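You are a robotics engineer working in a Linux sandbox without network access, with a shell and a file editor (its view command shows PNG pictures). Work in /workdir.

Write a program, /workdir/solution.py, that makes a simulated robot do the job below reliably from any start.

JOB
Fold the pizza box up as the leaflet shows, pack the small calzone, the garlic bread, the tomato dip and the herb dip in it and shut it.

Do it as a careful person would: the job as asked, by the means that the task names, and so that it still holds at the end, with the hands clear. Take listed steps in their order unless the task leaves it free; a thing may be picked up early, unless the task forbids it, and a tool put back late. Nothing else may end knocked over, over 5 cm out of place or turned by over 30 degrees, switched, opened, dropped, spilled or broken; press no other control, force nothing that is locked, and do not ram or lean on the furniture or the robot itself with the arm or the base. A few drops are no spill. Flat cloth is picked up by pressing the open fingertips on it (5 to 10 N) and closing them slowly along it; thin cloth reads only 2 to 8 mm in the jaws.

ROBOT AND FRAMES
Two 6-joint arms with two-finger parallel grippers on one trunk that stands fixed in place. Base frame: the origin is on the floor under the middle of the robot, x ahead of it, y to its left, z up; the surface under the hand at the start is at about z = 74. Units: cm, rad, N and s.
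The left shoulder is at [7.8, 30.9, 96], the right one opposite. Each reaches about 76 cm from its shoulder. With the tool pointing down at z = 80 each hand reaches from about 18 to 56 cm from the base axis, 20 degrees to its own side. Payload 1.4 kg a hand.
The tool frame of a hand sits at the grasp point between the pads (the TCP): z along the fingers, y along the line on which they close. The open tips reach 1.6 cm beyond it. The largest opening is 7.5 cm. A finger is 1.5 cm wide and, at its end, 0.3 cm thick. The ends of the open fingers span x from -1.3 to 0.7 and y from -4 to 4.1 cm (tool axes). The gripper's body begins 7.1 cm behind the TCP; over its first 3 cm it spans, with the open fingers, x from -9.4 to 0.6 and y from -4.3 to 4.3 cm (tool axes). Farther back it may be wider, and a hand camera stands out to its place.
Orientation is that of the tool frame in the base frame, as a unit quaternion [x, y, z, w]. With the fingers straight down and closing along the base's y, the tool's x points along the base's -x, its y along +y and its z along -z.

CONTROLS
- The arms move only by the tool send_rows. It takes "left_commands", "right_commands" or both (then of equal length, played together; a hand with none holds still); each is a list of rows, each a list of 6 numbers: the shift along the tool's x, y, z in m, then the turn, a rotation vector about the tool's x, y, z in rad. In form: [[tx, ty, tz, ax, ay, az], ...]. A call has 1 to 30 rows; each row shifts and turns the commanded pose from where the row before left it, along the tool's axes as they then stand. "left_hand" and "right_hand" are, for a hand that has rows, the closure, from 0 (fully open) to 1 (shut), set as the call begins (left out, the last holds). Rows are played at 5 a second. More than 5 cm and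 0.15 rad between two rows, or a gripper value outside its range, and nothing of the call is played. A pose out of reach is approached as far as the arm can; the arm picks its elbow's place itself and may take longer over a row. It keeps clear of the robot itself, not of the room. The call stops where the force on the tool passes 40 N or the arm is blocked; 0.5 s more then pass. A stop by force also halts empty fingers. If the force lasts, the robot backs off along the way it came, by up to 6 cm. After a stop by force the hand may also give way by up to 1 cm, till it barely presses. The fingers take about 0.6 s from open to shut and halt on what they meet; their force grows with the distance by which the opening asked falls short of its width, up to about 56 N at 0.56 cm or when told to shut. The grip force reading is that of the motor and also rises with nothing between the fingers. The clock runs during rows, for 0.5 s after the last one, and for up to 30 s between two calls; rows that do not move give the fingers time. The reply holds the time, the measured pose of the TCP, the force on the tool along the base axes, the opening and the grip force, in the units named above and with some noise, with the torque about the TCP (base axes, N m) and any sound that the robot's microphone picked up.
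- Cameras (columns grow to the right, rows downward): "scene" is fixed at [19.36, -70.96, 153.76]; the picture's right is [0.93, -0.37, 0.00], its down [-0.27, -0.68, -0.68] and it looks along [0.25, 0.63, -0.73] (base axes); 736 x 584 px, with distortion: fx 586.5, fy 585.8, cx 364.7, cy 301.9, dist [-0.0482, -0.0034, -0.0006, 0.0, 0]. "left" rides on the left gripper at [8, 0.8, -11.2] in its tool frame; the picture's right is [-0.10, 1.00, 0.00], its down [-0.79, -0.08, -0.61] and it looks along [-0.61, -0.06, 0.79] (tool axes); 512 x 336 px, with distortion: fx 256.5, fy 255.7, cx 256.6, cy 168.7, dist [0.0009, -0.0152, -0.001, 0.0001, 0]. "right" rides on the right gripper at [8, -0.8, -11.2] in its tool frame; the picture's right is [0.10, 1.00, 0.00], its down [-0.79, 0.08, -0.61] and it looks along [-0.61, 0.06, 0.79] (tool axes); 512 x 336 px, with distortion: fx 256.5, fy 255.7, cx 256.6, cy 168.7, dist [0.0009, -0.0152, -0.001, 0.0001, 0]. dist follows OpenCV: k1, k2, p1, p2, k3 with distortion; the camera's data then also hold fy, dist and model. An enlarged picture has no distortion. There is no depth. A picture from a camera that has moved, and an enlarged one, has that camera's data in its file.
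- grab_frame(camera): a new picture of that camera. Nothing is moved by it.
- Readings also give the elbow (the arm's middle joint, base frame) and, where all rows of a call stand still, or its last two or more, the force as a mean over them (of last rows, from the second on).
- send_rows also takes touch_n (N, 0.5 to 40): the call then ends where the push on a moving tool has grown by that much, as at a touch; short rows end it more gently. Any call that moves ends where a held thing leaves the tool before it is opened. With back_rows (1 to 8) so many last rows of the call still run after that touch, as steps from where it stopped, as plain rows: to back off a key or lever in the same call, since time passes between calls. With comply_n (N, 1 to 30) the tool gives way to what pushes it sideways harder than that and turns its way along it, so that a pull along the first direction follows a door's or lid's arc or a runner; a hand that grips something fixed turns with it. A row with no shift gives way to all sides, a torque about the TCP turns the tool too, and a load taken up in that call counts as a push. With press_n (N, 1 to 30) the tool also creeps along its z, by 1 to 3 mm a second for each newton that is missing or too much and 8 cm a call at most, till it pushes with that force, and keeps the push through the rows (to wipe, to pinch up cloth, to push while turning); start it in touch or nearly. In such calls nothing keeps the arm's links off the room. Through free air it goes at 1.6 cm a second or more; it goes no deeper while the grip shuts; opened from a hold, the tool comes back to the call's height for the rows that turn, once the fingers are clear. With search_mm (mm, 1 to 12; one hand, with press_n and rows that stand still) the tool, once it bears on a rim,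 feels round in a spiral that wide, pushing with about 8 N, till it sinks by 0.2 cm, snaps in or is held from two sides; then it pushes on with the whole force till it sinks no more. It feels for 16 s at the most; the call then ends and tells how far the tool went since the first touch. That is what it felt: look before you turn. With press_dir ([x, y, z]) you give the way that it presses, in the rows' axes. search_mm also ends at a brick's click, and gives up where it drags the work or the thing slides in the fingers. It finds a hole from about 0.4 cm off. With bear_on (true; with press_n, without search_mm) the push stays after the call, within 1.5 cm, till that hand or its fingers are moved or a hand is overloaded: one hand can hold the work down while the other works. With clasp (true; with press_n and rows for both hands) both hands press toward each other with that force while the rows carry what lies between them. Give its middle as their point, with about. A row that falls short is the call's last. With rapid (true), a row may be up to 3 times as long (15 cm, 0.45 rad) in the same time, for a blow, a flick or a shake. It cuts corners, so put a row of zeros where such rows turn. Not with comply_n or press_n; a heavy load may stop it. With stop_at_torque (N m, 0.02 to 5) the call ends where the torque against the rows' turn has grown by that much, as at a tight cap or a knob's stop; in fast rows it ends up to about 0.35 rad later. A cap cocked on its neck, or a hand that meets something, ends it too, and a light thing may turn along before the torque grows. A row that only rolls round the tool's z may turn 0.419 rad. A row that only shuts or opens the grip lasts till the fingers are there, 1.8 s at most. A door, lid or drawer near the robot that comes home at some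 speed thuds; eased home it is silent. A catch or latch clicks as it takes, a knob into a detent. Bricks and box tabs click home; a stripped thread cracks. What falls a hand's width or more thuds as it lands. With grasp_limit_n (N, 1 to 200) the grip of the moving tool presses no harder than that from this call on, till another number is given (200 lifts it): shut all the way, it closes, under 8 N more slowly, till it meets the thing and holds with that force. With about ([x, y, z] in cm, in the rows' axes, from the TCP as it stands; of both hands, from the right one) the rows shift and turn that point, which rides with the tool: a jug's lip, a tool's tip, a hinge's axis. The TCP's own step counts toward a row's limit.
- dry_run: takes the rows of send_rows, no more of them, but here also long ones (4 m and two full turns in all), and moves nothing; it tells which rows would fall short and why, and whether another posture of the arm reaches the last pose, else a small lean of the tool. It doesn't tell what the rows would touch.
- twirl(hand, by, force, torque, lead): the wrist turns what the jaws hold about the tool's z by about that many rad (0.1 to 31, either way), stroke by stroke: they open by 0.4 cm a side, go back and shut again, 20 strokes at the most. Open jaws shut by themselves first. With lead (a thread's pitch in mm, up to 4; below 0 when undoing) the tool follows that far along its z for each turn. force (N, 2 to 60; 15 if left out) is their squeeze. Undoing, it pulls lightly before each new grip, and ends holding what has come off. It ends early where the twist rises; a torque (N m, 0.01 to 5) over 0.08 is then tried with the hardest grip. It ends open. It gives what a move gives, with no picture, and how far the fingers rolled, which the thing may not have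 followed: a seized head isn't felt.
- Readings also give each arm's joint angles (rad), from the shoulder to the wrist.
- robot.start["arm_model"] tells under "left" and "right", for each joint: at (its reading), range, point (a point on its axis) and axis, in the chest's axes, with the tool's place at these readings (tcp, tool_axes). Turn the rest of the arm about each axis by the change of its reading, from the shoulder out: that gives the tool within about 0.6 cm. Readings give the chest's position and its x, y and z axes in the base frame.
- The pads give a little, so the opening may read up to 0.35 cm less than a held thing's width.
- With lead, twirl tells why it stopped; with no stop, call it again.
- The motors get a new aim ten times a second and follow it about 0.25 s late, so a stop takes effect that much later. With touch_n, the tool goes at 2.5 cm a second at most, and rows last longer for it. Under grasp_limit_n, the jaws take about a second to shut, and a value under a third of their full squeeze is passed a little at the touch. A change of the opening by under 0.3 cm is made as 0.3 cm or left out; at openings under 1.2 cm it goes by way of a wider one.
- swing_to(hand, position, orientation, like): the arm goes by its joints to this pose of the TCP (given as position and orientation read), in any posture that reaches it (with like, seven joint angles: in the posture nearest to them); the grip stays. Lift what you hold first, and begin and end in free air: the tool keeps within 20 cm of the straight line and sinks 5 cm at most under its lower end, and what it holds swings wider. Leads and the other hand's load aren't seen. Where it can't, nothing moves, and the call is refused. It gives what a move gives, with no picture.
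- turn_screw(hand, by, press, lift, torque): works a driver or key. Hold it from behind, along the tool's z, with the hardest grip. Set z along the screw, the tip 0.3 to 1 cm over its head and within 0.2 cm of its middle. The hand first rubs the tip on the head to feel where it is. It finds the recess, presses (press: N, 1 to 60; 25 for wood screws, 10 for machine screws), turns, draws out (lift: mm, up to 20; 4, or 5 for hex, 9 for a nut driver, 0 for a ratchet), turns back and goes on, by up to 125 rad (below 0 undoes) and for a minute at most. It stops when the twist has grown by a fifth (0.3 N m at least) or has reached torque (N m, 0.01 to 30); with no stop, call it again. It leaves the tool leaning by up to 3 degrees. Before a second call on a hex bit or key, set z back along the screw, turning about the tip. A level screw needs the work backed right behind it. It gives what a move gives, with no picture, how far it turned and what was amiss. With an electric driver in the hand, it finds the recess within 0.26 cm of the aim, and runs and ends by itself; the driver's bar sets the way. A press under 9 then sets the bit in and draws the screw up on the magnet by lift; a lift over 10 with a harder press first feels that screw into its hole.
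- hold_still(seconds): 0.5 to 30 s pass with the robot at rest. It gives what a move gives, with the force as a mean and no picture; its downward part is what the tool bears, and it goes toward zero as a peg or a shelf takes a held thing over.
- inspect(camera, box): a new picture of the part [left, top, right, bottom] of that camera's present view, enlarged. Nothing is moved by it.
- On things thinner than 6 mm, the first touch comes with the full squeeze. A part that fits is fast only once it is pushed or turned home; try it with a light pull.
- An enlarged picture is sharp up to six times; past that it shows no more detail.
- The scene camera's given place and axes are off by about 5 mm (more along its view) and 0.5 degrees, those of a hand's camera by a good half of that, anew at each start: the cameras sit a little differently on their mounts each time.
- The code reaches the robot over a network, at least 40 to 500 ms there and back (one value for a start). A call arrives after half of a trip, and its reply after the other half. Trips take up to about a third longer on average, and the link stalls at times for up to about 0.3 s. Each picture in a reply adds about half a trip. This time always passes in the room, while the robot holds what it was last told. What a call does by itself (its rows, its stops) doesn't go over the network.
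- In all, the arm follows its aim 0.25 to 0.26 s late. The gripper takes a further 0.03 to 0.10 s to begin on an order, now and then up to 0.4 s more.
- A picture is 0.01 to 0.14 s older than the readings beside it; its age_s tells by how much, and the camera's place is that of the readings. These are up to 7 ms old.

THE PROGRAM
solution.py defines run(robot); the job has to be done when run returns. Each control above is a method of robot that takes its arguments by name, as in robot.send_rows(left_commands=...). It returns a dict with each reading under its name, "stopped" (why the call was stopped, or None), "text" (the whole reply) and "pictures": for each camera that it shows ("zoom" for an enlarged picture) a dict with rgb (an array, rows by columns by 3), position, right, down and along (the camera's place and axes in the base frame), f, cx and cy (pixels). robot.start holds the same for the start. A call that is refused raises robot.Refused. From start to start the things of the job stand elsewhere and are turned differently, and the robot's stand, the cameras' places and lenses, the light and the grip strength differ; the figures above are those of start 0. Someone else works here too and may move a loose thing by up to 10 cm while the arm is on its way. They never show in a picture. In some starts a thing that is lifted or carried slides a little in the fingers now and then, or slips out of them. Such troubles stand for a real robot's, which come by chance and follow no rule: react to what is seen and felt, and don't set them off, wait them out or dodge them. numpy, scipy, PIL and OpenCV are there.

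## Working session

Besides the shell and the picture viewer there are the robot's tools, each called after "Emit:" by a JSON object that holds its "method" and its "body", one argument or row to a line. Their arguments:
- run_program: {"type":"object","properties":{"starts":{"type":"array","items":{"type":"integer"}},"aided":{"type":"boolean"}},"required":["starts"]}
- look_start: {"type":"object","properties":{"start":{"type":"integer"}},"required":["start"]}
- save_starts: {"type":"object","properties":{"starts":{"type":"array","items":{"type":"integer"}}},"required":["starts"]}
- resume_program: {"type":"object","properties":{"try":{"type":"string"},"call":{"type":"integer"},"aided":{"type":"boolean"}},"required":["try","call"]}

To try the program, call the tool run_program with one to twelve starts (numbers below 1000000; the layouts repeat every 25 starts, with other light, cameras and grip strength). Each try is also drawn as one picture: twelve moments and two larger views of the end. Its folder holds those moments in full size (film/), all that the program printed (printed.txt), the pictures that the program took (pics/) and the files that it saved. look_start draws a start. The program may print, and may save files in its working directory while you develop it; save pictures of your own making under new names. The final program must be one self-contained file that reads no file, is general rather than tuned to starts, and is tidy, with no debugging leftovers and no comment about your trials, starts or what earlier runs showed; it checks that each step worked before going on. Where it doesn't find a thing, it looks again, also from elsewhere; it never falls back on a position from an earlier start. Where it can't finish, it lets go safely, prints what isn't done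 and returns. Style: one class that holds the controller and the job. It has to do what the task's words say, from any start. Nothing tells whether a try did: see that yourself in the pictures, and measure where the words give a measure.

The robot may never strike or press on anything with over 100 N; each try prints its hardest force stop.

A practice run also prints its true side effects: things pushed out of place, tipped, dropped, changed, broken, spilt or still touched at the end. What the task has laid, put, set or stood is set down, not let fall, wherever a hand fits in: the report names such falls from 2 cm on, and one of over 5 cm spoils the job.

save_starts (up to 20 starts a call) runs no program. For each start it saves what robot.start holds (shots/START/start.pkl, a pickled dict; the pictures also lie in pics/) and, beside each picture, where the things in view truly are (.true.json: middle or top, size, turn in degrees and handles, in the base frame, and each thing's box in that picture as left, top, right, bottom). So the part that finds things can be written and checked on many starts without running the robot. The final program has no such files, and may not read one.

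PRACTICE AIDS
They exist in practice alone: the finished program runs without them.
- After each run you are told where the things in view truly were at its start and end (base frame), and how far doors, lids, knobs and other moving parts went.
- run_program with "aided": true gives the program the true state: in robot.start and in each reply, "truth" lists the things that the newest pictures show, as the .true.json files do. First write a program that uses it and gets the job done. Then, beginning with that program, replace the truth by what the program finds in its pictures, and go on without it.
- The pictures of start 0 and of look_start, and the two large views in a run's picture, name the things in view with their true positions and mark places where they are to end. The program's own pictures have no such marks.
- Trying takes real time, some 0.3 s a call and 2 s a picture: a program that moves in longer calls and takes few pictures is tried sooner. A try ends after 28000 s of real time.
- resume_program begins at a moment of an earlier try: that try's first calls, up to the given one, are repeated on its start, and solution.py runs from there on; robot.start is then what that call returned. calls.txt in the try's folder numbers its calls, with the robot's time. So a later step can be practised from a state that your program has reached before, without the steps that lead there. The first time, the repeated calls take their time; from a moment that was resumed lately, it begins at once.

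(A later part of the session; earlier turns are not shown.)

```bash
cd /workdir && awk '/def stroke/,/def set_back_ears/' tmp/src_072/f_steps.py; awk '/def seat_options/,/def drawing_way/' src/e_ways.py | head -60
```

```text
    def stroke(self, table):
        """Leads the front hand through a table of places, openings and forces at the front wall."""
        way = self.roll_way(table, alone=False)
        self.travel(way.hand, way.poses[0], way.width)
        forces = np.array([self.box[:3, :3] @ (0, y, z) for *_, y, z in table])
        for width, rows in itertools.groupby(range(1, len(table)), lambda k: table[k][3]):
            rows = list(rows)
            self.follow(way.hand, way.poses[rows], forces[rows], width, pace=1)
        width = self.pinch(way.hand, rows=6)
        self.note('stroke', way.hand, pic=True)
        return width

    def seat_tabs(self):
        """With the rolled wall between the fingers, draws its inner side down till the tabs click."""
        hand = self.front_hand
        for _ in range(9):
            self.release(hand, 1.5)
            self.follow(hand, shift(0, 0, TABLE + 2.2 - apply(self.goal(hand), TIP * UP)[2]) @ self.goal(hand))
            self.settle(hand, .4)
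            width = self.pinch(hand, 8, rows=8)
            self.note('held %.1f N' % self.reading[hand + '_finger_force'], hand, pic=True)
            if width > 1.15:
                self.pinch(hand, rows=6)
                continue
            for newtons in (12, 20, 26, 32):
                if self.clicks < 2:
                    self.push(hand, -newtons * UP)
            self.note('seat', hand, pic=True)
            self.pulls += 1
            if self.tabs_are_in():
                return

    def tabs_are_in(self):
        """A click between two calls goes unheard, so a wall that stands after six pulls counts too."""
        return self.clicks >= 2 or self.pulls >= 6

    def look_at_front(self):
        square = dict.fromkeys(FRONT + SIDES, 90)
        if self.clicks < 2:
            self.look(self.front_hand, *FRONT[:3])
        else:
            self.folds.update(square)
            self.look(self.front_hand, 'front')
        if self.folds['front'] < 82:
            self.clicks = self.pulls = 0
        if self.tabs_are_in():
            self.folds.update(square)

    def crease_front(self):
        """Bends the front wall up against the ears, and slides the box to where it can be rolled."""
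        self.raise_front()
        hand, hinge = self.front_hand, self.box @ self.hinge('front')
        self.follow(hand, turn(hinge[:3, 0], self.folds['front'] - 94, hinge[:3, 3]) @ self.held_at)
        self.wait(5)
        self.follow(hand, self.held_at)
        self.lift_off(self.rear_hand)
        self.bring((39, -5, 12), self.roll_way, lambda: self.roll_way(RETUCK))
        self.rest(self.rear_hand)
        self.let_go(9)
        self.folds['front'] = 52
        self.look(hand, 'front')

    def roll_front(self):
        """Raises the front wall, rolls the inner wall over the ears and seats its tabs."""
        hand = self.front_hand
        for _ in range(8):
            if self.folds['front'] > 82:
                self.press_wall_top()
            if self.tabs_are_in():
                return
            rolled = self.folds['top'] + self.folds['inner']
            if rolled < 28 and self.folds['front'] < 42:
                self.crease_front()
                continue
            table = HOOK if rolled < 28 else TUCK if rolled < 56 else RETUCK
            if not feasible(lambda: self.roll_way(table, alone=False)):
                self.lift_off(self.rear_hand)
            self.hold_down(*map(self.roll_options, {table, TUCK}))
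            width = self.stroke(table)
            if table == HOOK:
                self.release(hand)
                self.back_off(hand, 6)
                self.folds['top'] = 42
                self.look(hand, 'front', 'top')
                continue
            if .6 < width < 2.2 and self.tip(hand)[2] < TABLE + 3:
                self.seat_tabs()
            self.release(hand, 4)
            self.back_off(hand, 8)
            self.look_at_front()
        raise RuntimeError('the tabs do not go into their slots')

    def press_wall_top(self):
        """Presses the seated tabs fully home."""
        hand = self.front_hand
        if self.arms[self.rear_hand].force.any():
            self.lift_off(self.rear_hand)
        self.rest(self.rear_hand)
        way = self.best(hand, self.press_options([(0, -9.6)], 5.3, OPEN, (90, 270), 18), FRONT)
        self.travel(hand, way.poses[0], OPEN)
        self.follow(hand, shift(.7 * UP) @ way.poses[1])
        self.settle(hand)
        self.follow(hand, way.poses[1], pace=.5)
        for newtons in (10, 18, 26):
            self.push(hand, -newtons * UP)
        self.note('top', hand, pic=True)
        self.lift_off(hand)
        self.look_at_front()

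    # ------------------------------------------------------------ creasing the lid

    def set_back_ears(self):
    def seat_options(self):
        """With the rolled wall between the fingers, the hand leans till its rail lies on that wall."""
        hinge = self.hinge('front')
        return [option([hinge @ finger_pose(vec(-along * cos(roll), .85, z), 0, 27 * cos(roll), roll, -1)
                        for z in (2.3, 1.3)], 1.0)
                for along, roll in itertools.product((4.5, 6, 7.5), (0, 180))]

    def seat_way(self):
        return self.best(self.front_hand, self.seat_options(), FRONT, alone=True)

    def lift_way(self):
        """With the box tipped, the flat lid is taken by its flap and raised."""
        options = []
        for lift, askew, bent in itertools.product((18, 26), (15, 30), (0, -20)):
            way = ((lift, -5, 0, askew), (0, 30, 6, 10), (0, 52, 15, bent / 2), (0, 75, 25, bent), (0, 40, 6, 0))
            frames = [self.tipped('flap', t) @ flap_crease(b, l) @ turn(EX, 90 - f) for t, b, l, f in way]
            for along, lean, roll in itertools.product((-4, 0, 4), range(-30, 31, 15), (0, 180)):
                poses = frames @ finger_pose(vec(along, 0, .8), 0, lean, roll)
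                around, away = poses[0] @ shift(0, -2 * sin(askew) * cos(roll), 0), shift(0, 0, -5.5 / cos(lean))
                options.append(option([around @ away, around, *poses[1:], poses[-1] @ away], 4.0,
                                      (askew / 35) ** 2 + (lean / 40) ** 2 - bent / 100, lift=lift))
        return self.best_aloft('flap', options)

    def wing_way(self, name):
        """A wing is taken from the flap's end and twisted in by the wrist."""
        options = []
        for lift, lean in itertools.product((0, 6, 12, 18, 24), (90, 75, 60)):
            hinge = self.tipped('flap', lift) @ self.hinge(name)
            side = np.sign(hinge[0, 3])
            held, away = finger_pose(vec(3 * side, 0, 2.3), 0, side * lean, 90 + 90 * side), shift(0, 0, -5.5)
            turned = [turn(EX, 90 - a) @ held for a in (*np.linspace(self.folds[name], 152, 4), 90)]
            options.append(option(hinge @ [turned[0] @ away, *turned, turned[-1] @ away], 1.0,
                                  abs(75 - lean) / 100 + lift / 15, lift=lift))
        return self.best_aloft('flap', options)

    def flap_way(self):
        """The flap is taken by its faces and bent in, and the lid is left standing off the table."""
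        back, lid, flap = (self.folds[name] for name in LID[:3])
        options = []
        for askew, low in itertools.product((0, 20), (0, 10, 20)):
            way = ((back, lid, flap + askew), ((back + low) / 2, 0, 60), (low, 0, 112), (low + 10, 0, 65),
                   (40, 4, 60), (25, 2, 60))
            frames = [flap_crease(b, l) @ turn(EX, 90 - f) for b, l, f in way]
            for along, lean, roll in itertools.product((-3, 0, 3), range(-30, 31, 15), (0, 180)):
                poses = frames @ finger_pose(vec(along, 0, 1.7), 0, lean, roll)
                around, away = poses[0] @ shift(0, -2.5 * sin(askew) * cos(roll), 0), shift(0, 0, -4.5 / cos(lean))
                options.append(option([around @ away, around, *poses[1:], poses[-1] @ away], 4.0,
                                      (askew / 35) ** 2 + (lean / 40) ** 2 + (20 - low) / 100))
        return self.best(self.rear_hand, options, PANELS)

    def swing_way(self):
        """Shut fingers go behind the lid and swing it over; then they open astride its crease."""
        edge, rows = self.hinge('flap')[:3, 3], [row for row in SWING if sum(row[:2]) > self.lid_angle() - 12]
        way = [(*apply(flap_crease(back, lid), (0, y, -.3))[1:], *rest, 0) for back, lid, y, *rest in rows]
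        way += [(*row, STRADDLE) for row in ASTRIDE.values()]
        if len(rows) == len(SWING):
            entry = [(edge[1] + ahead, max(edge[2] - 4.5, 2.5)) for ahead in (3, -3.5)]
        else:
            entry = [(way[0][0] + away, way[0][1] + away) for away in (4, 2)]
        way[:0] = [(y, z, way[0][2], 0, 0, way[0][5]) for y, z in entry]
```

```bash
cd /workdir; cat tmp/seat.py; ls runs | tail -40
```

```text
import glob,re,sys,pickle,numpy as np
for d in sorted(sum((glob.glob('/workdir/runs/%s*'%a) for a in sys.argv[1:]),[])):
    L=open(d+'/log.txt').read()
    if '== fold_back_ears' not in L: continue
    L=L.split('== fold_back_ears')[1].split('== roll_front')[0].split('\n')
    T={c:t for c,p,r,t in pickle.load(open(d+'/pics.pkl','rb'))};out=[]
    for l in L:
        m=re.match(r' (stroke|held|closed|seat|leant|rail|top) (?:(\S+) N )?(\d+) [lr] .*F \[\S+ \S+ (\S+)\] w(\S+)',l)
        if 'click' in l: out.append('CLICK'*l.count('click'))
        if m and float(m[5])>.1:
            t=T[int(m[3])];f,a,b=[t[n]['now'] for n in('front','top','inner')]
            c=np.cumsum(np.radians([f,a,b]));y=-(np.cos(c)*[4.87,.7,4.95]).sum();z=.135+(np.sin(c)*[4.87,.7,4.95]).sum()
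            out.append('%s%s:%.2f,%.2f'%(m[1][:2],'' if not m[2] else '%.0f'%float(m[2]),y,z))
    print(d[-12:].replace('_start',' '),*out[:13],flush=True)
071_start60
071_start62
071_start65
071_start72
071_start73
071_start76
071_start77
071_start89
072_start102
072_start56
072_start57
072_start69
072_start74
072_start79
072_start83
072_start84
072_start87
072_start90
072_start91
072_start96
073_start102
073_start50
073_start57
073_start60
073_start74
073_start76
074_start66
074_start71
074_start74
074_start84
074_start90
074_start96
075_start102
075_start69
075_start84
075_start87
075_start93
075_start95
075_start96
075_start97
```

```bash
cd /workdir && export OMP_NUM_THREADS=1 && timeout 550 python3 tmp/seat.py 070 071 072 075 | cut -c1-260
```

```text
/070 51 st:2.02,0.34 he11:1.76,0.34 he19:0.65,0.28 se:0.65,0.19 CLICKCLICK he11:0.65,0.18 se:0.65,0.18
/070 54 st:2.24,0.34 he12:2.20,0.35 he12:1.90,0.34 he11:1.25,0.32 he18:0.81,0.30 se:0.79,0.30 he9:0.66,0.29 CLICKCLICK se:0.66,0.18
/070 59 st:1.85,0.34 he23:0.79,0.30 se:0.66,0.18 he8:0.65,0.18 se:0.66,0.17 he9:0.66,0.18 se:0.65,0.17 he9:0.66,0.17 se:0.66,0.17 he10:0.66,0.17 se:0.65,0.17 he9:0.66,0.17 se:0.66,0.17
/070 61 st:0.65,0.27 he21:0.66,0.21 se:0.65,0.20 he8:0.65,0.19 se:0.66,0.17 he9:0.66,0.17 se:0.66,0.17 he9:0.66,0.17 se:0.65,0.17 he9:0.65,0.17 se:0.66,0.16 he9:0.66,0.17 se:0.66,0.16
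/070 63 st:0.64,0.29 he8:0.65,0.29 CLICKCLICK se:0.66,0.17
/070 64 st:0.64,0.26 he23:0.65,0.21 se:0.65,0.21 he8:0.67,0.19 CLICKCLICK se:0.66,0.18
/070 66 st:1.94,0.34 he7:1.56,0.34 he21:0.66,0.21 CLICKCLICK se:0.65,0.17
/070 67 st:1.89,0.33 he11:1.86,0.34 he11:0.78,0.30 se:0.78,0.30 he17:0.65,0.30 se:0.65,0.24 he11:0.66,0.22 CLICKCLICK se:0.66,0.18
/070 68 st:0.65,0.27 he12:0.66,0.21 CLICKCLICK se:0.66,0.17
/070 70 st:2.03,0.34 he12:1.84,0.34 he20:0.65,0.28 se:0.65,0.19 CLICKCLICK he7:0.66,0.18 se:0.66,0.18
/070 71 st:1.79,0.33 he10:1.82,0.34 he8:0.78,0.30 se:0.78,0.30 he39:0.65,0.27 se:0.64,0.27 he20:0.65,0.23 se:0.65,0.23 he6:0.66,0.21 CLICKCLICK se:0.66,0.18
/071 50 st:2.02,0.34 he7:1.87,0.34 he7:0.70,0.28 CLICKCLICK se:0.66,0.17 to:0.77,0.04
/071 53 st:2.01,0.34 he9:1.90,0.34 he23:0.78,0.30 CLICKCLICK se:0.66,0.18 to:0.77,0.08
/071 55 st:0.64,0.29 he8:0.65,0.28 CLICKCLICK se:0.65,0.17 to:0.77,0.06
/071 58 st:1.96,0.34 he12:1.83,0.34 he11:0.66,0.21 CLICKCLICK se:0.66,0.18 to:0.77,0.06
/071 60 st:0.64,0.29 he19:0.65,0.28 se:0.66,0.21 he11:0.65,0.19 CLICKCLICK se:0.65,0.18 to:0.77,0.06
/071 62 st:1.25,0.32 he22:0.79,0.30 se:0.78,0.30 he19:0.79,0.30 se:0.77,0.30 he11:0.66,0.23 CLICKCLICK se:0.66,0.18 to:0.77,0.06
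/071 65 st:1.59,0.33 he20:0.65,0.28 se:0.65,0.25 he7:0.66,0.22 CLICKCLICK se:0.66,0.17 st:0.65,0.18 he28:0.65,0.18 se:0.65,0.18 he7:0.65,0.18 se:0.65,0.17 he9:0.65,0.18 se:0.65,0.17
/071 72 st:1.96,0.34 he7:1.79,0.34 he21:0.79,0.30 se:0.69,0.30 CLICKCLICK he11:0.66,0.18 se:0.66,0.18 to:0.77,0.07
/071 73 st:1.98,0.34 he8:1.86,0.34 he24:0.79,0.30 CLICKCLICK se:0.66,0.17 to:0.77,0.08
/071 76 st:0.65,0.28 he20:0.65,0.22 CLICKCLICK se:0.66,0.17 to:0.78,0.06
/071 89 st:1.99,0.34 he9:1.90,0.34 he22:0.65,0.21 CLICKCLICK se:0.65,0.18 to:0.77,0.07
072 102 st:0.65,0.29 he8:0.66,0.34 se:0.65,0.34 he33:0.65,0.37 se:0.65,0.37 he7:0.65,0.38 se:0.66,0.37 he6:0.69,0.40 se:0.66,0.37 he8:0.67,0.40 se:0.66,0.39 he6:0.66,0.39 se:0.66,0.38
/072 56 st:2.09,0.34 he11:1.92,0.34 he12:0.66,0.21 CLICKCLICK se:0.65,0.17 to:0.78,0.10
/072 57 st:1.69,0.33 he6:1.75,0.34 he11:0.66,0.21 CLICKCLICK se:0.65,0.17 st:0.65,0.18 he12:0.65,0.17 se:0.65,0.17 he20:0.66,0.17 se:0.66,0.17 he8:0.66,0.17 se:0.65,0.15 he37:0.65,0.16
/072 69 st:1.86,0.33 he8:1.74,0.34 he22:0.78,0.30 CLICKCLICK se:0.66,0.18 to:0.77,0.06
/072 74 st:0.65,0.27 he22:0.78,0.30 se:0.65,0.18 he8:0.70,0.18 se:0.66,0.17 he12:0.65,0.17 se:0.65,0.17 he8:0.66,0.18 se:0.66,0.17 he34:0.65,0.17 se:0.65,0.17 he18:0.66,0.17 se:0.66,0.17
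/072 79 st:1.82,0.34 he8:1.69,0.34 he21:0.78,0.30 se:0.65,0.18 he11:0.65,0.18 se:0.65,0.17 he11:0.66,0.18 se:0.65,0.17 he12:0.66,0.18 se:0.66,0.18 he33:0.65,0.18 se:0.65,0.18 he17:0.65,0.18
/072 83 st:1.67,0.33 he4:1.43,0.33 he7:1.23,0.32 he19:0.66,0.29 se:0.66,0.21 he8:0.66,0.19 CLICKCLICK se:0.66,0.18 to:0.77,0.07
/072 84 st:2.03,0.34 he7:1.95,0.34 he6:1.76,0.34 he8:1.59,0.34 he22:0.80,0.30 se:0.78,0.30 he7:0.67,0.21 CLICKCLICK se:0.66,0.18 to:0.77,0.07
/072 87 st:2.67,1.04 st:2.11,0.91 st:1.98,0.85 st:2.12,0.95 st:2.03,0.89 st:2.05,0.92 st:2.07,0.91 st:2.11,0.92 st:2.07,0.90 st:2.00,0.87 st:1.94,0.84 st:1.98,0.86 st:2.03,0.88
/072 90 st:0.65,0.30 he8:1.42,0.33 he19:0.65,0.28 CLICKCLICK se:0.66,0.18 to:0.78,0.08
/072 91 st:1.87,0.33 he8:1.74,0.34 he23:0.77,0.30 se:0.65,0.28 he7:0.66,0.23 CLICKCLICK se:0.66,0.18 to:0.77,0.06
/072 96 st:2.03,0.34 he8:1.93,0.34 he22:0.78,0.30 CLICKCLICK se:0.66,0.18 to:0.78,0.07
075 102 st:0.66,0.39 st:3.38,2.34 st:3.52,3.81 st:3.61,3.25 st:3.34,4.68 st:3.48,4.44 st:3.66,3.97 st:3.57,4.02
/075 69 st:1.62,0.33 cl:0.65,0.30 le:1.33,0.33 ra:1.31,0.33 se27:1.09,0.32 ra:1.08,0.32 se23:0.91,0.31 ra:0.89,0.30 se27:0.87,0.30 st:3.40,2.37 st:3.36,4.70 st:3.61,3.38 st:3.38,4.32
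/075 84 st:1.98,0.34 cl:1.46,0.32 cl:0.65,0.27 le:0.77,0.20 CLICKCLICK ra:0.78,0.12 se4:0.74,0.09 to:0.77,0.06
/075 87 st:0.65,0.30 le:0.81,0.30 ra:0.82,0.30 se8:0.82,0.30 ra:0.82,0.30 se12:0.83,0.30 ra:0.83,0.30 se14:0.82,0.30 st:0.65,0.29 le:0.82,0.30 ra:0.83,0.30 se8:0.83,0.30 ra:0.84,0.30
/075 93 st:1.45,0.33 cl:0.65,0.28 le:0.81,0.30 ra:0.81,0.30 se6:0.82,0.30 ra:0.82,0.30 se12:0.82,0.30 ra:0.82,0.30 se29:0.81,0.30 st:0.64,0.28 le:0.81,0.30 ra:0.82,0.30 se9:0.83,0.30
/075 95 st:2.08,0.34 cl:1.22,0.32 cl:0.64,0.28 le:0.81,0.30 ra:0.82,0.30 se7:0.82,0.30 ra:0.83,0.30 se10:0.82,0.30 ra:0.82,0.30 se30:0.81,0.30 to:0.87,0.30
/075 96 st:1.86,0.34 cl:0.65,0.28 le:0.83,0.30 ra:0.84,0.30 se8:0.84,0.30 ra:0.84,0.30 se27:0.82,0.30 ra:0.83,0.30 se29:0.82,0.30 st:3.60,4.07 st:3.55,4.16 st:3.74,4.24 st:0.65,0.38
/075 97 st:1.59,0.33 cl:0.65,0.30 le:1.30,0.33 st:0.66,0.43 le:1.41,0.53 ra:1.36,0.33 se17:0.91,0.31 ra:0.91,0.31 se23:0.82,0.30 ra:0.82,0.30 se26:0.81,0.30
```

```bash
cd /workdir && awk '/def press_options/,/def handle_way/' src/e_ways.py; awk '/def roll_options/,/def seat_options/' src/e_ways.py; awk '/def grasp_options/,0' src/e_ways.py; grep -h "stroke\|leant\|rail \|seat \|closed\|STOP\|Could not\|stopped" runs/075_start{69,96,97,84}/log.txt | cut -c1-190 | head -60
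```

```text
    def press_options(points, height=CARD, width=OPEN, yaws=range(0, 360, 30), most=36):
        """Both fingertips set down on the card."""
        return [option([shift(x, y, height + z + .55 * abs(sin(lean))) @ turn(UP, yaw) @ finger_pose(0, lean=lean)
                        for z in (3, 0)], width, (lean / most) ** 2)
                for (x, y), yaw, lean in itertools.product(points, yaws, np.linspace(-most, most, 7))]

    def hold_way(self, hand, options, newtons, work):
        """The best way to press the base down; work tells what the other hand's task costs beside it."""
        least, best = np.inf, None
        for way in self.rate(hand, options, self.solids(), self.box)[:100]:
            if way.cost < least:
                way.cost += work(claimed(self.arms[hand], way.poses[1], -newtons * UP, way.width))
                least, best = min((least, best), (way.cost, way), key=lambda pair: pair[0])
        if least > 25:
            raise RuntimeError('the %s hand cannot hold the box down' % hand)
        self.P('hold %.1f' % least)
        return best

    def raise_options(self):
        """One finger takes the front end of the blank up by its edge, and the hand closes on it."""
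        hinge, length, gap = self.hinge('front'), 10.22, 5.0
        options = []
        for along, lean, last, roll in itertools.product((-1.5, 1.5), range(-40, 41, 10), (0, 10), (0, 180)):
            low = .55 * abs(sin(lean)) * UP
            outside = vec(along, -length - .6, 0) + low
            way = [outside + 5 * UP, outside] + [polar(along, a, length) + low for a in (0, 14, 27, 40, 62)]
            poses = [finger_pose(p, 15, lean, roll, gap) for p in way]
            poses += [finger_pose(polar(along, 75, 7), 12, lean, roll, gap),
                      finger_pose(polar(along, 90 - last, 3), last, lean, roll, gap - 2),
                      finger_pose(polar(along, 90 - last, 3), last, lean, roll)]
            options.append(option(hinge @ poses, gap, lean ** 2 / 300 + (10 - last) / 10, angle=90 - last))
        return options

    def handle_way(self, height, thickness, angle=90, outward=0):
    def roll_options(self, table):
        """One finger rolls the inner wall over the ears while the other backs the front wall."""
        hinge = self.hinge('front')
        return [option([hinge @ finger_pose(vec(along, y, z), tilt, lean, roll, -width)
                        for y, z, tilt, width, _, _ in table], table[0][3], lean ** 2 / 300)
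                for along, lean, roll in itertools.product((-1.5, 0, 1.5), range(-30, 31, 10), (0, 180))]

    def roll_way(self, table=TUCK, alone=True):
        return self.best(self.front_hand, self.roll_options(table), FRONT, alone)

    def seat_options(self):
    def grasp_options(item):
        """The hand comes down around an item: a dip is taken by its middle, the domed food by its foot."""
        grips = itertools.product([0], range(0, 180, 15)) if item.round else itertools.product(
            (-3, -1.5, 0, 1.5, 3), range(-20, 21, 10))
        options = []
        for (along, yaw), tilt, lean, roll in itertools.product(grips, item.tilts, range(-52, 53, 4), (0, 180)):
            pose = turn(UP, yaw) @ finger_pose(0, tilt, lean, roll)
            if item.round:
                depth = np.interp(abs(lean), (40, 48), (1.3, .5))
                pose = shift(0, 0, 2.4) @ pose @ shift(depth * .6 - .3, 0, depth)
            else:
                lower_corner = np.clip(2.5 * pose[2, 0], -.5, .5)
                pose = shift(along, 0, 3 * abs(sin(tilt))) @ pose @ shift(lower_corner, 0, 0)
            cost = (along / 1.5) ** 4 + (tilt / 8) ** 2 + (lean / 25) ** 2 + (0 if item.round else yaw / 10) ** 4
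            options.append(option([shift(0, 0, 5) @ pose, pose], OPEN, cost))
        return options

    def drawing_way(self, hand, heading):
        """Shut fingers press on the board beside the food, where it slides without turning."""
        board, options = self.places['board'], []
        across = np.cross(UP, heading) @ board[:3, :2]
        for point in itertools.product(np.linspace(-10, 10, 17), np.linspace(-3.75, 3.75, 7)):
            if all(block_distance(self.things[name], apply(board, (*point, 1.5))) > 1.2 for name in ITEMS):
                for way in self.press_options([point], BOARD.size[2], 0):
                    way.cost += (across @ point) ** 2 / 6 + 6 / min(BOARD.size[:2] / 2 - np.abs(point))
                    options.append(way)
        return self.best(hand, options, ['board'], frame=board)

    def setting_way(self, name, hand, grasp, target):
        """The hand sets an item down that it has taken at the pose grasp; it may land a little askew."""
        item, options = ITEMS[name], []
        for yaw, lean, tilt in itertools.product(
                range(0, 360, 15 if item.round else 180), range(-24, 25, 6), (-6, 0, 6)):
            askew = spin(np.radians((tilt, lean, 0)), (-.5, 0, .3))
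            pose = target @ turn(UP, yaw) @ np.linalg.inv(self.places[name]) @ grasp @ askew
            cost = (lean / 12) ** 2 + (tilt / 5) ** 2 + np.square(difference(grasp, pose)[3:]).sum() / 2
            options.append(option([shift(0, 0, 5) @ pose, pose], item.size[1] + 1.2, cost))
        return self.best(hand, options, [name], frame=np.eye(4))

    def carrying_way(self, name, hand, grasp, end):
        """The lowest way on which the hand takes an item from the pose grasp to above the pose end."""
        arm, size, shares = self.arms[hand], ITEMS[name].size, np.linspace(0, 1, 25)
        yaw, options = yaw_of(end @ np.linalg.inv(grasp)), []
        step = difference(grasp, turn(UP, -yaw, end[:3, 3]) @ end)
        for around in (yaw, yaw - 360 * np.sign(yaw)):
            straight = [nudge(nudge(grasp, step * share), np.radians(np.r_[0, 0, 0, around * share * UP]))
                        for share in shares]
            for bow, height, rising in itertools.product(
                    range(-21, 22, 7), (2, 5, 7.5, 10, 14, 18, 22), (0, .2, .4, .6)):
                heights = np.interp(shares, (rising - .2, rising, .61, 1), (2, height, height, min(height, 7.5)))
                poses = np.array(straight)
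                poses[:, :3, 3] += np.c_[bow * np.sin(np.pi * shares), heights] @ [unit(np.cross(UP, step[:3])), UP]
                options.append(option(poses, size[1], heights.mean() / 3 + abs(bow) / 20))
        a, b, _ = size / 2 - 1.5
        middles = list(itertools.product((-a, 0, a), (-b, b), [1.5]))
        arm.load = np.c_[apply(np.linalg.inv(grasp) @ self.places[name], middles), np.full(6, 1.5)]
        try:
            return self.best(hand, options, [name], frame=np.eye(4))
        finally:
            arm.load = arm.load[:0]

    def moving_way(self, name, hand, target):
        """The best grasp of an item from which there are ways to carry it and to set it down."""
        for way in self.rate(hand, self.grasp_options(ITEMS[name]), self.solids([name]), self.places[name])[:60]:
            with contextlib.suppress(RuntimeError):
                way.setting = self.setting_way(name, hand, way.poses[1], target)
                way.carrying = self.carrying_way(name, hand, way.poses[1], way.setting.poses[1])
                self.P('carry', name, '%.1f %.1f %.1f' % (way.cost, way.setting.cost, way.carrying.cost), way.carrying.poses[::6, 2, 3] - TABLE)
                return way
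        raise RuntimeError('no hand can get at the ' + name)
 stroke 653 r [-1.4 -8.8 5.1] e [0.1 0.8 3.2] F [-1 0 17] w0.00 ls=88 lfe=115 fr=91 to=82 in=5 rs=88 rfe=115
!! 672 stopped in row 4 (right hand): the held thing left the tool; the comma
 stroke 681 r [-1.2 -9.4 1.8] e [0.3 0.4 0.7] F [0 -2 4] w1.51 ls=89 lfe=90 fr=90 to=75 in=94 rfe=90
 closed 690 r [-1.4 -9.7 1.9] e [-0.2 -0.3 -0.3] F [0 0 -3] w0.86 to=69 in=111
 leant 697 r [-3.4 -9.4 1.7] e [4.1 0.4 -0.8] F [4 0 1] w1.44 to=72 in=100
 rail 700 r [-4.3 -9.5 0.8] e [3.2 0.4 -0.6] F [4 0 15] w1.48
 seat 27 N 703 r [-4.2 -9.5 0.8] e [3.3 0.3 -0.6] F [0 0 20] w1.25 in=105
 rail 706 r [-4.3 -9.5 0.8] e [3.2 0.3 -0.7] F [1 -1 24] w1.44
 seat 23 N 709 r [-4.4 -9.6 0.7] e [3.1 0.2 -0.7] F [2 0 24] w1.10
 rail 712 r [-4.6 -9.7 0.4] e [2.9 0.1 -1.1] F [1 -1 29] w1.39
 seat 27 N 715 r [-4.6 -9.7 0.4] e [2.9 0.1 -1.1] F [2 0 29] w1.08
!! 736 stopped in row 6 (right hand): the held thing left the tool; the comma
 stroke 749 r [-1.6 -9. 1.3] e [-0.1 0.8 0.1] F [1 5 0] w3.47 lfe=89 fr=87 to=-1 in=136 rfe=89
!! 755 stopped in row 7 (left hand): the force on the tool passed its limit a
FAIL 755 roll_front:2118 back_off:931 follow:904 send:2581 send:836 break_off:853 RuntimeError: a move was stopped
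!! 800 stopped in row 6 (right hand): the held thing left the tool; the comma
 stroke 813 r [-0.3 -9.7 1.8] e [-0.3 0.1 0.6] F [0 0 4] w4.51 lfe=88 fr=73 to=11 in=106
!! 832 stopped in row 6 (right hand): the held thing left the tool; the comma
 stroke 845 r [-0.3 -9.1 1.6] e [-0.3 0.7 0.5] F [1 3 2] w4.08 ls=90 lfe=89 fr=82 to=2 in=124 rs=90 rfe=89
!! 853 stopped in row 2 (left hand): the force on the tool passed its limit a
 stroke 890 r [-1.6 -9.5 1.7] e [-0.1 0.3 0.6] F [3 2 3] w4.39 ls=89 lfe=88 fr=74 to=9 in=111
 stroke 920 r [1.3 -9.1 1.7] e [-0.2 0.7 0.6] F [2 3 2] w4.19 ls=90 lfe=89 fr=80 to=3 in=121 rs=91 rfe=89
!! 928 stopped in row 2 (left hand): the force on the tool passed its limit a
 stroke 965 r [-1.4 -9.2 1.9] e [0.1 0.5 0.7] F [2 3 2] w4.26 ls=92 lfe=98 fr=80 to=3 in=118
 stroke 995 r [0.1 -9.6 1.7] e [0.1 0.2 0.6] F [3 2 2] w4.39 ls=90 lfe=88 fr=73 to=10 in=112
 stroke 1025 r [-0.1 -9.4 1.8] e [-0.1 0.4 0.7] F [0 0 3] w4.39 ls=90 lfe=89 fr=74 to=8 in=114 rs=90
!! 1031 stopped in row 8 (left hand): the force on the tool passed its limit a
FAIL 1031 roll_front:2118 back_off:931 follow:904 send:2581 send:836 break_off:853 RuntimeError: a move was stopped
 stroke 1089 r [-1.5 -10. 1.4] e [0. -0.2 0.3] F [3 2 1] w4.46 lfe=87 fr=68 in=101
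 stroke 1119 r [-0.2 -9. 1.9] e [-0.2 0.8 0.8] F [0 2 4] w4.13 ls=89 lfe=89 fr=82 to=1 in=123 rs=92 rfe=95
 stroke 1149 r [1.3 -9.2 2. ] e [-0.2 0.6 0.9] F [0 2 4] w4.33 ls=90 lfe=89 fr=77 to=5 in=118 rs=90 rfe=89
!! 1157 stopped in row 2 (left hand): the force on the tool passed its limit a
 stroke 1194 r [1.4 -9.3 2. ] e [-0.1 0.5 0.9] F [1 1 4] w4.30 ls=90 lfe=89 fr=78 to=5 in=118 rs=90
!! 1213 stopped in row 5 (right hand): the held thing left the tool; the comma
 stroke 1226 r [1.6 -9.1 2. ] e [0.1 0.7 0.8] F [1 2 4] w4.25 ls=90 lfe=89 fr=79 to=4 in=120 rs=90
!! 1232 stopped in row 6 (left hand): the force on the tool passed its limit a
FAIL 1232 roll_front:2118 back_off:931 follow:904 send:2581 send:836 break_off:853 RuntimeError: a move was stopped
 stroke 714 r [-1.3 -8.6 5.1] e [0.2 1.1 3.1] F [-1 0 18] w0.00 lfe=114 ls=88 fr=91 to=81 in=8 rfe=115 rs=88
!! 735 stopped in row 3 (right hand): the held thing left the tool; the comma
 stroke 742 r [-1.5 -9.6 2.1] e [-0. 0.1 0.9] F [0 -1 5] w1.62 lfe=90 fr=90 to=80 in=87 rfe=90
 closed 751 r [-1.6 -9.9 2.3] e [-0.1 -0.3 0.1] F [0 0 0] w0.86 to=72 in=108
 leant 766 r [-7.1 -9.8 2.3] e [0.4 0.1 -0.1] F [5 0 8] w1.35
 rail 769 r [-7.2 -9.9 1.9] e [0.3 -0.1 0.5] F [2 0 20] w1.35
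 seat 8 N 772 r [-7.2 -10.1 1.9] e [0.3 -0.3 0.5] F [0 0 21] w1.04
 rail 775 r [-7.4 -10.2 1.5] e [0.1 -0.3 0.1] F [1 0 28] w1.44
 seat 27 N 778 r [-7.4 -10.1 1.5] e [0.1 -0.3 0.1] F [2 1 26] w1.00
 rail 781 r [-7.4 -10.2 1.4] e [0.1 -0.3 -0.1] F [1 0 32] w1.40
 seat 29 N 784 r [-7.5 -10.1 1.4] e [0. -0.2 -0.1] F [3 1 32] w0.99
!! 805 stopped in row 5 (right hand): the held thing left the tool; the comma
!! 807 stopped in row 2 (right hand): the held thing left the tool; the comma
 stroke 820 r [-1.7 -9.6 1.4] e [-0.2 0.2 0.3] F [3 1 0] w4.29 lfe=88 fr=78 to=7 in=113 rfe=88
!! 828 stopped in row 2 (left hand): the force on the tool passed its limit a
!! 854 stopped in row 5 (right hand): the held thing left the tool; the comma
 stroke 867 r [-1.6 -9.8 1.6] e [-0.1 -0. 0.5] F [1 2 2] w4.36 lfe=88 fr=77 to=8 in=112 rfe=88
!! 875 stopped in row 2 (left hand): the force on the tool passed its limit a
 stroke 912 r [-1.5 -9.5 1.7] e [0. 0.2 0.5] F [4 1 2] w4.33 lfe=107 ls=92 fr=79 to=5 in=112 rfe=89
!! 920 stopped in row 2 (left hand): the force on the tool passed its limit a
 stroke 957 r [-1.5 -10.4 1.2] e [-0. -0.6 0.1] F [2 0 1] w0.85 lfe=90 fr=90 to=62 in=118 rfe=90
 leant 964 r [-4.9 -10. 2. ] e [2.6 -0.1 -0.5] F [0 0 0] w1.42 in=111
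 rail 967 r [-5.4 -10. 1.3] e [2.1 -0.1 -0.1] F [3 0 13] w1.44 to=72 in=101
```

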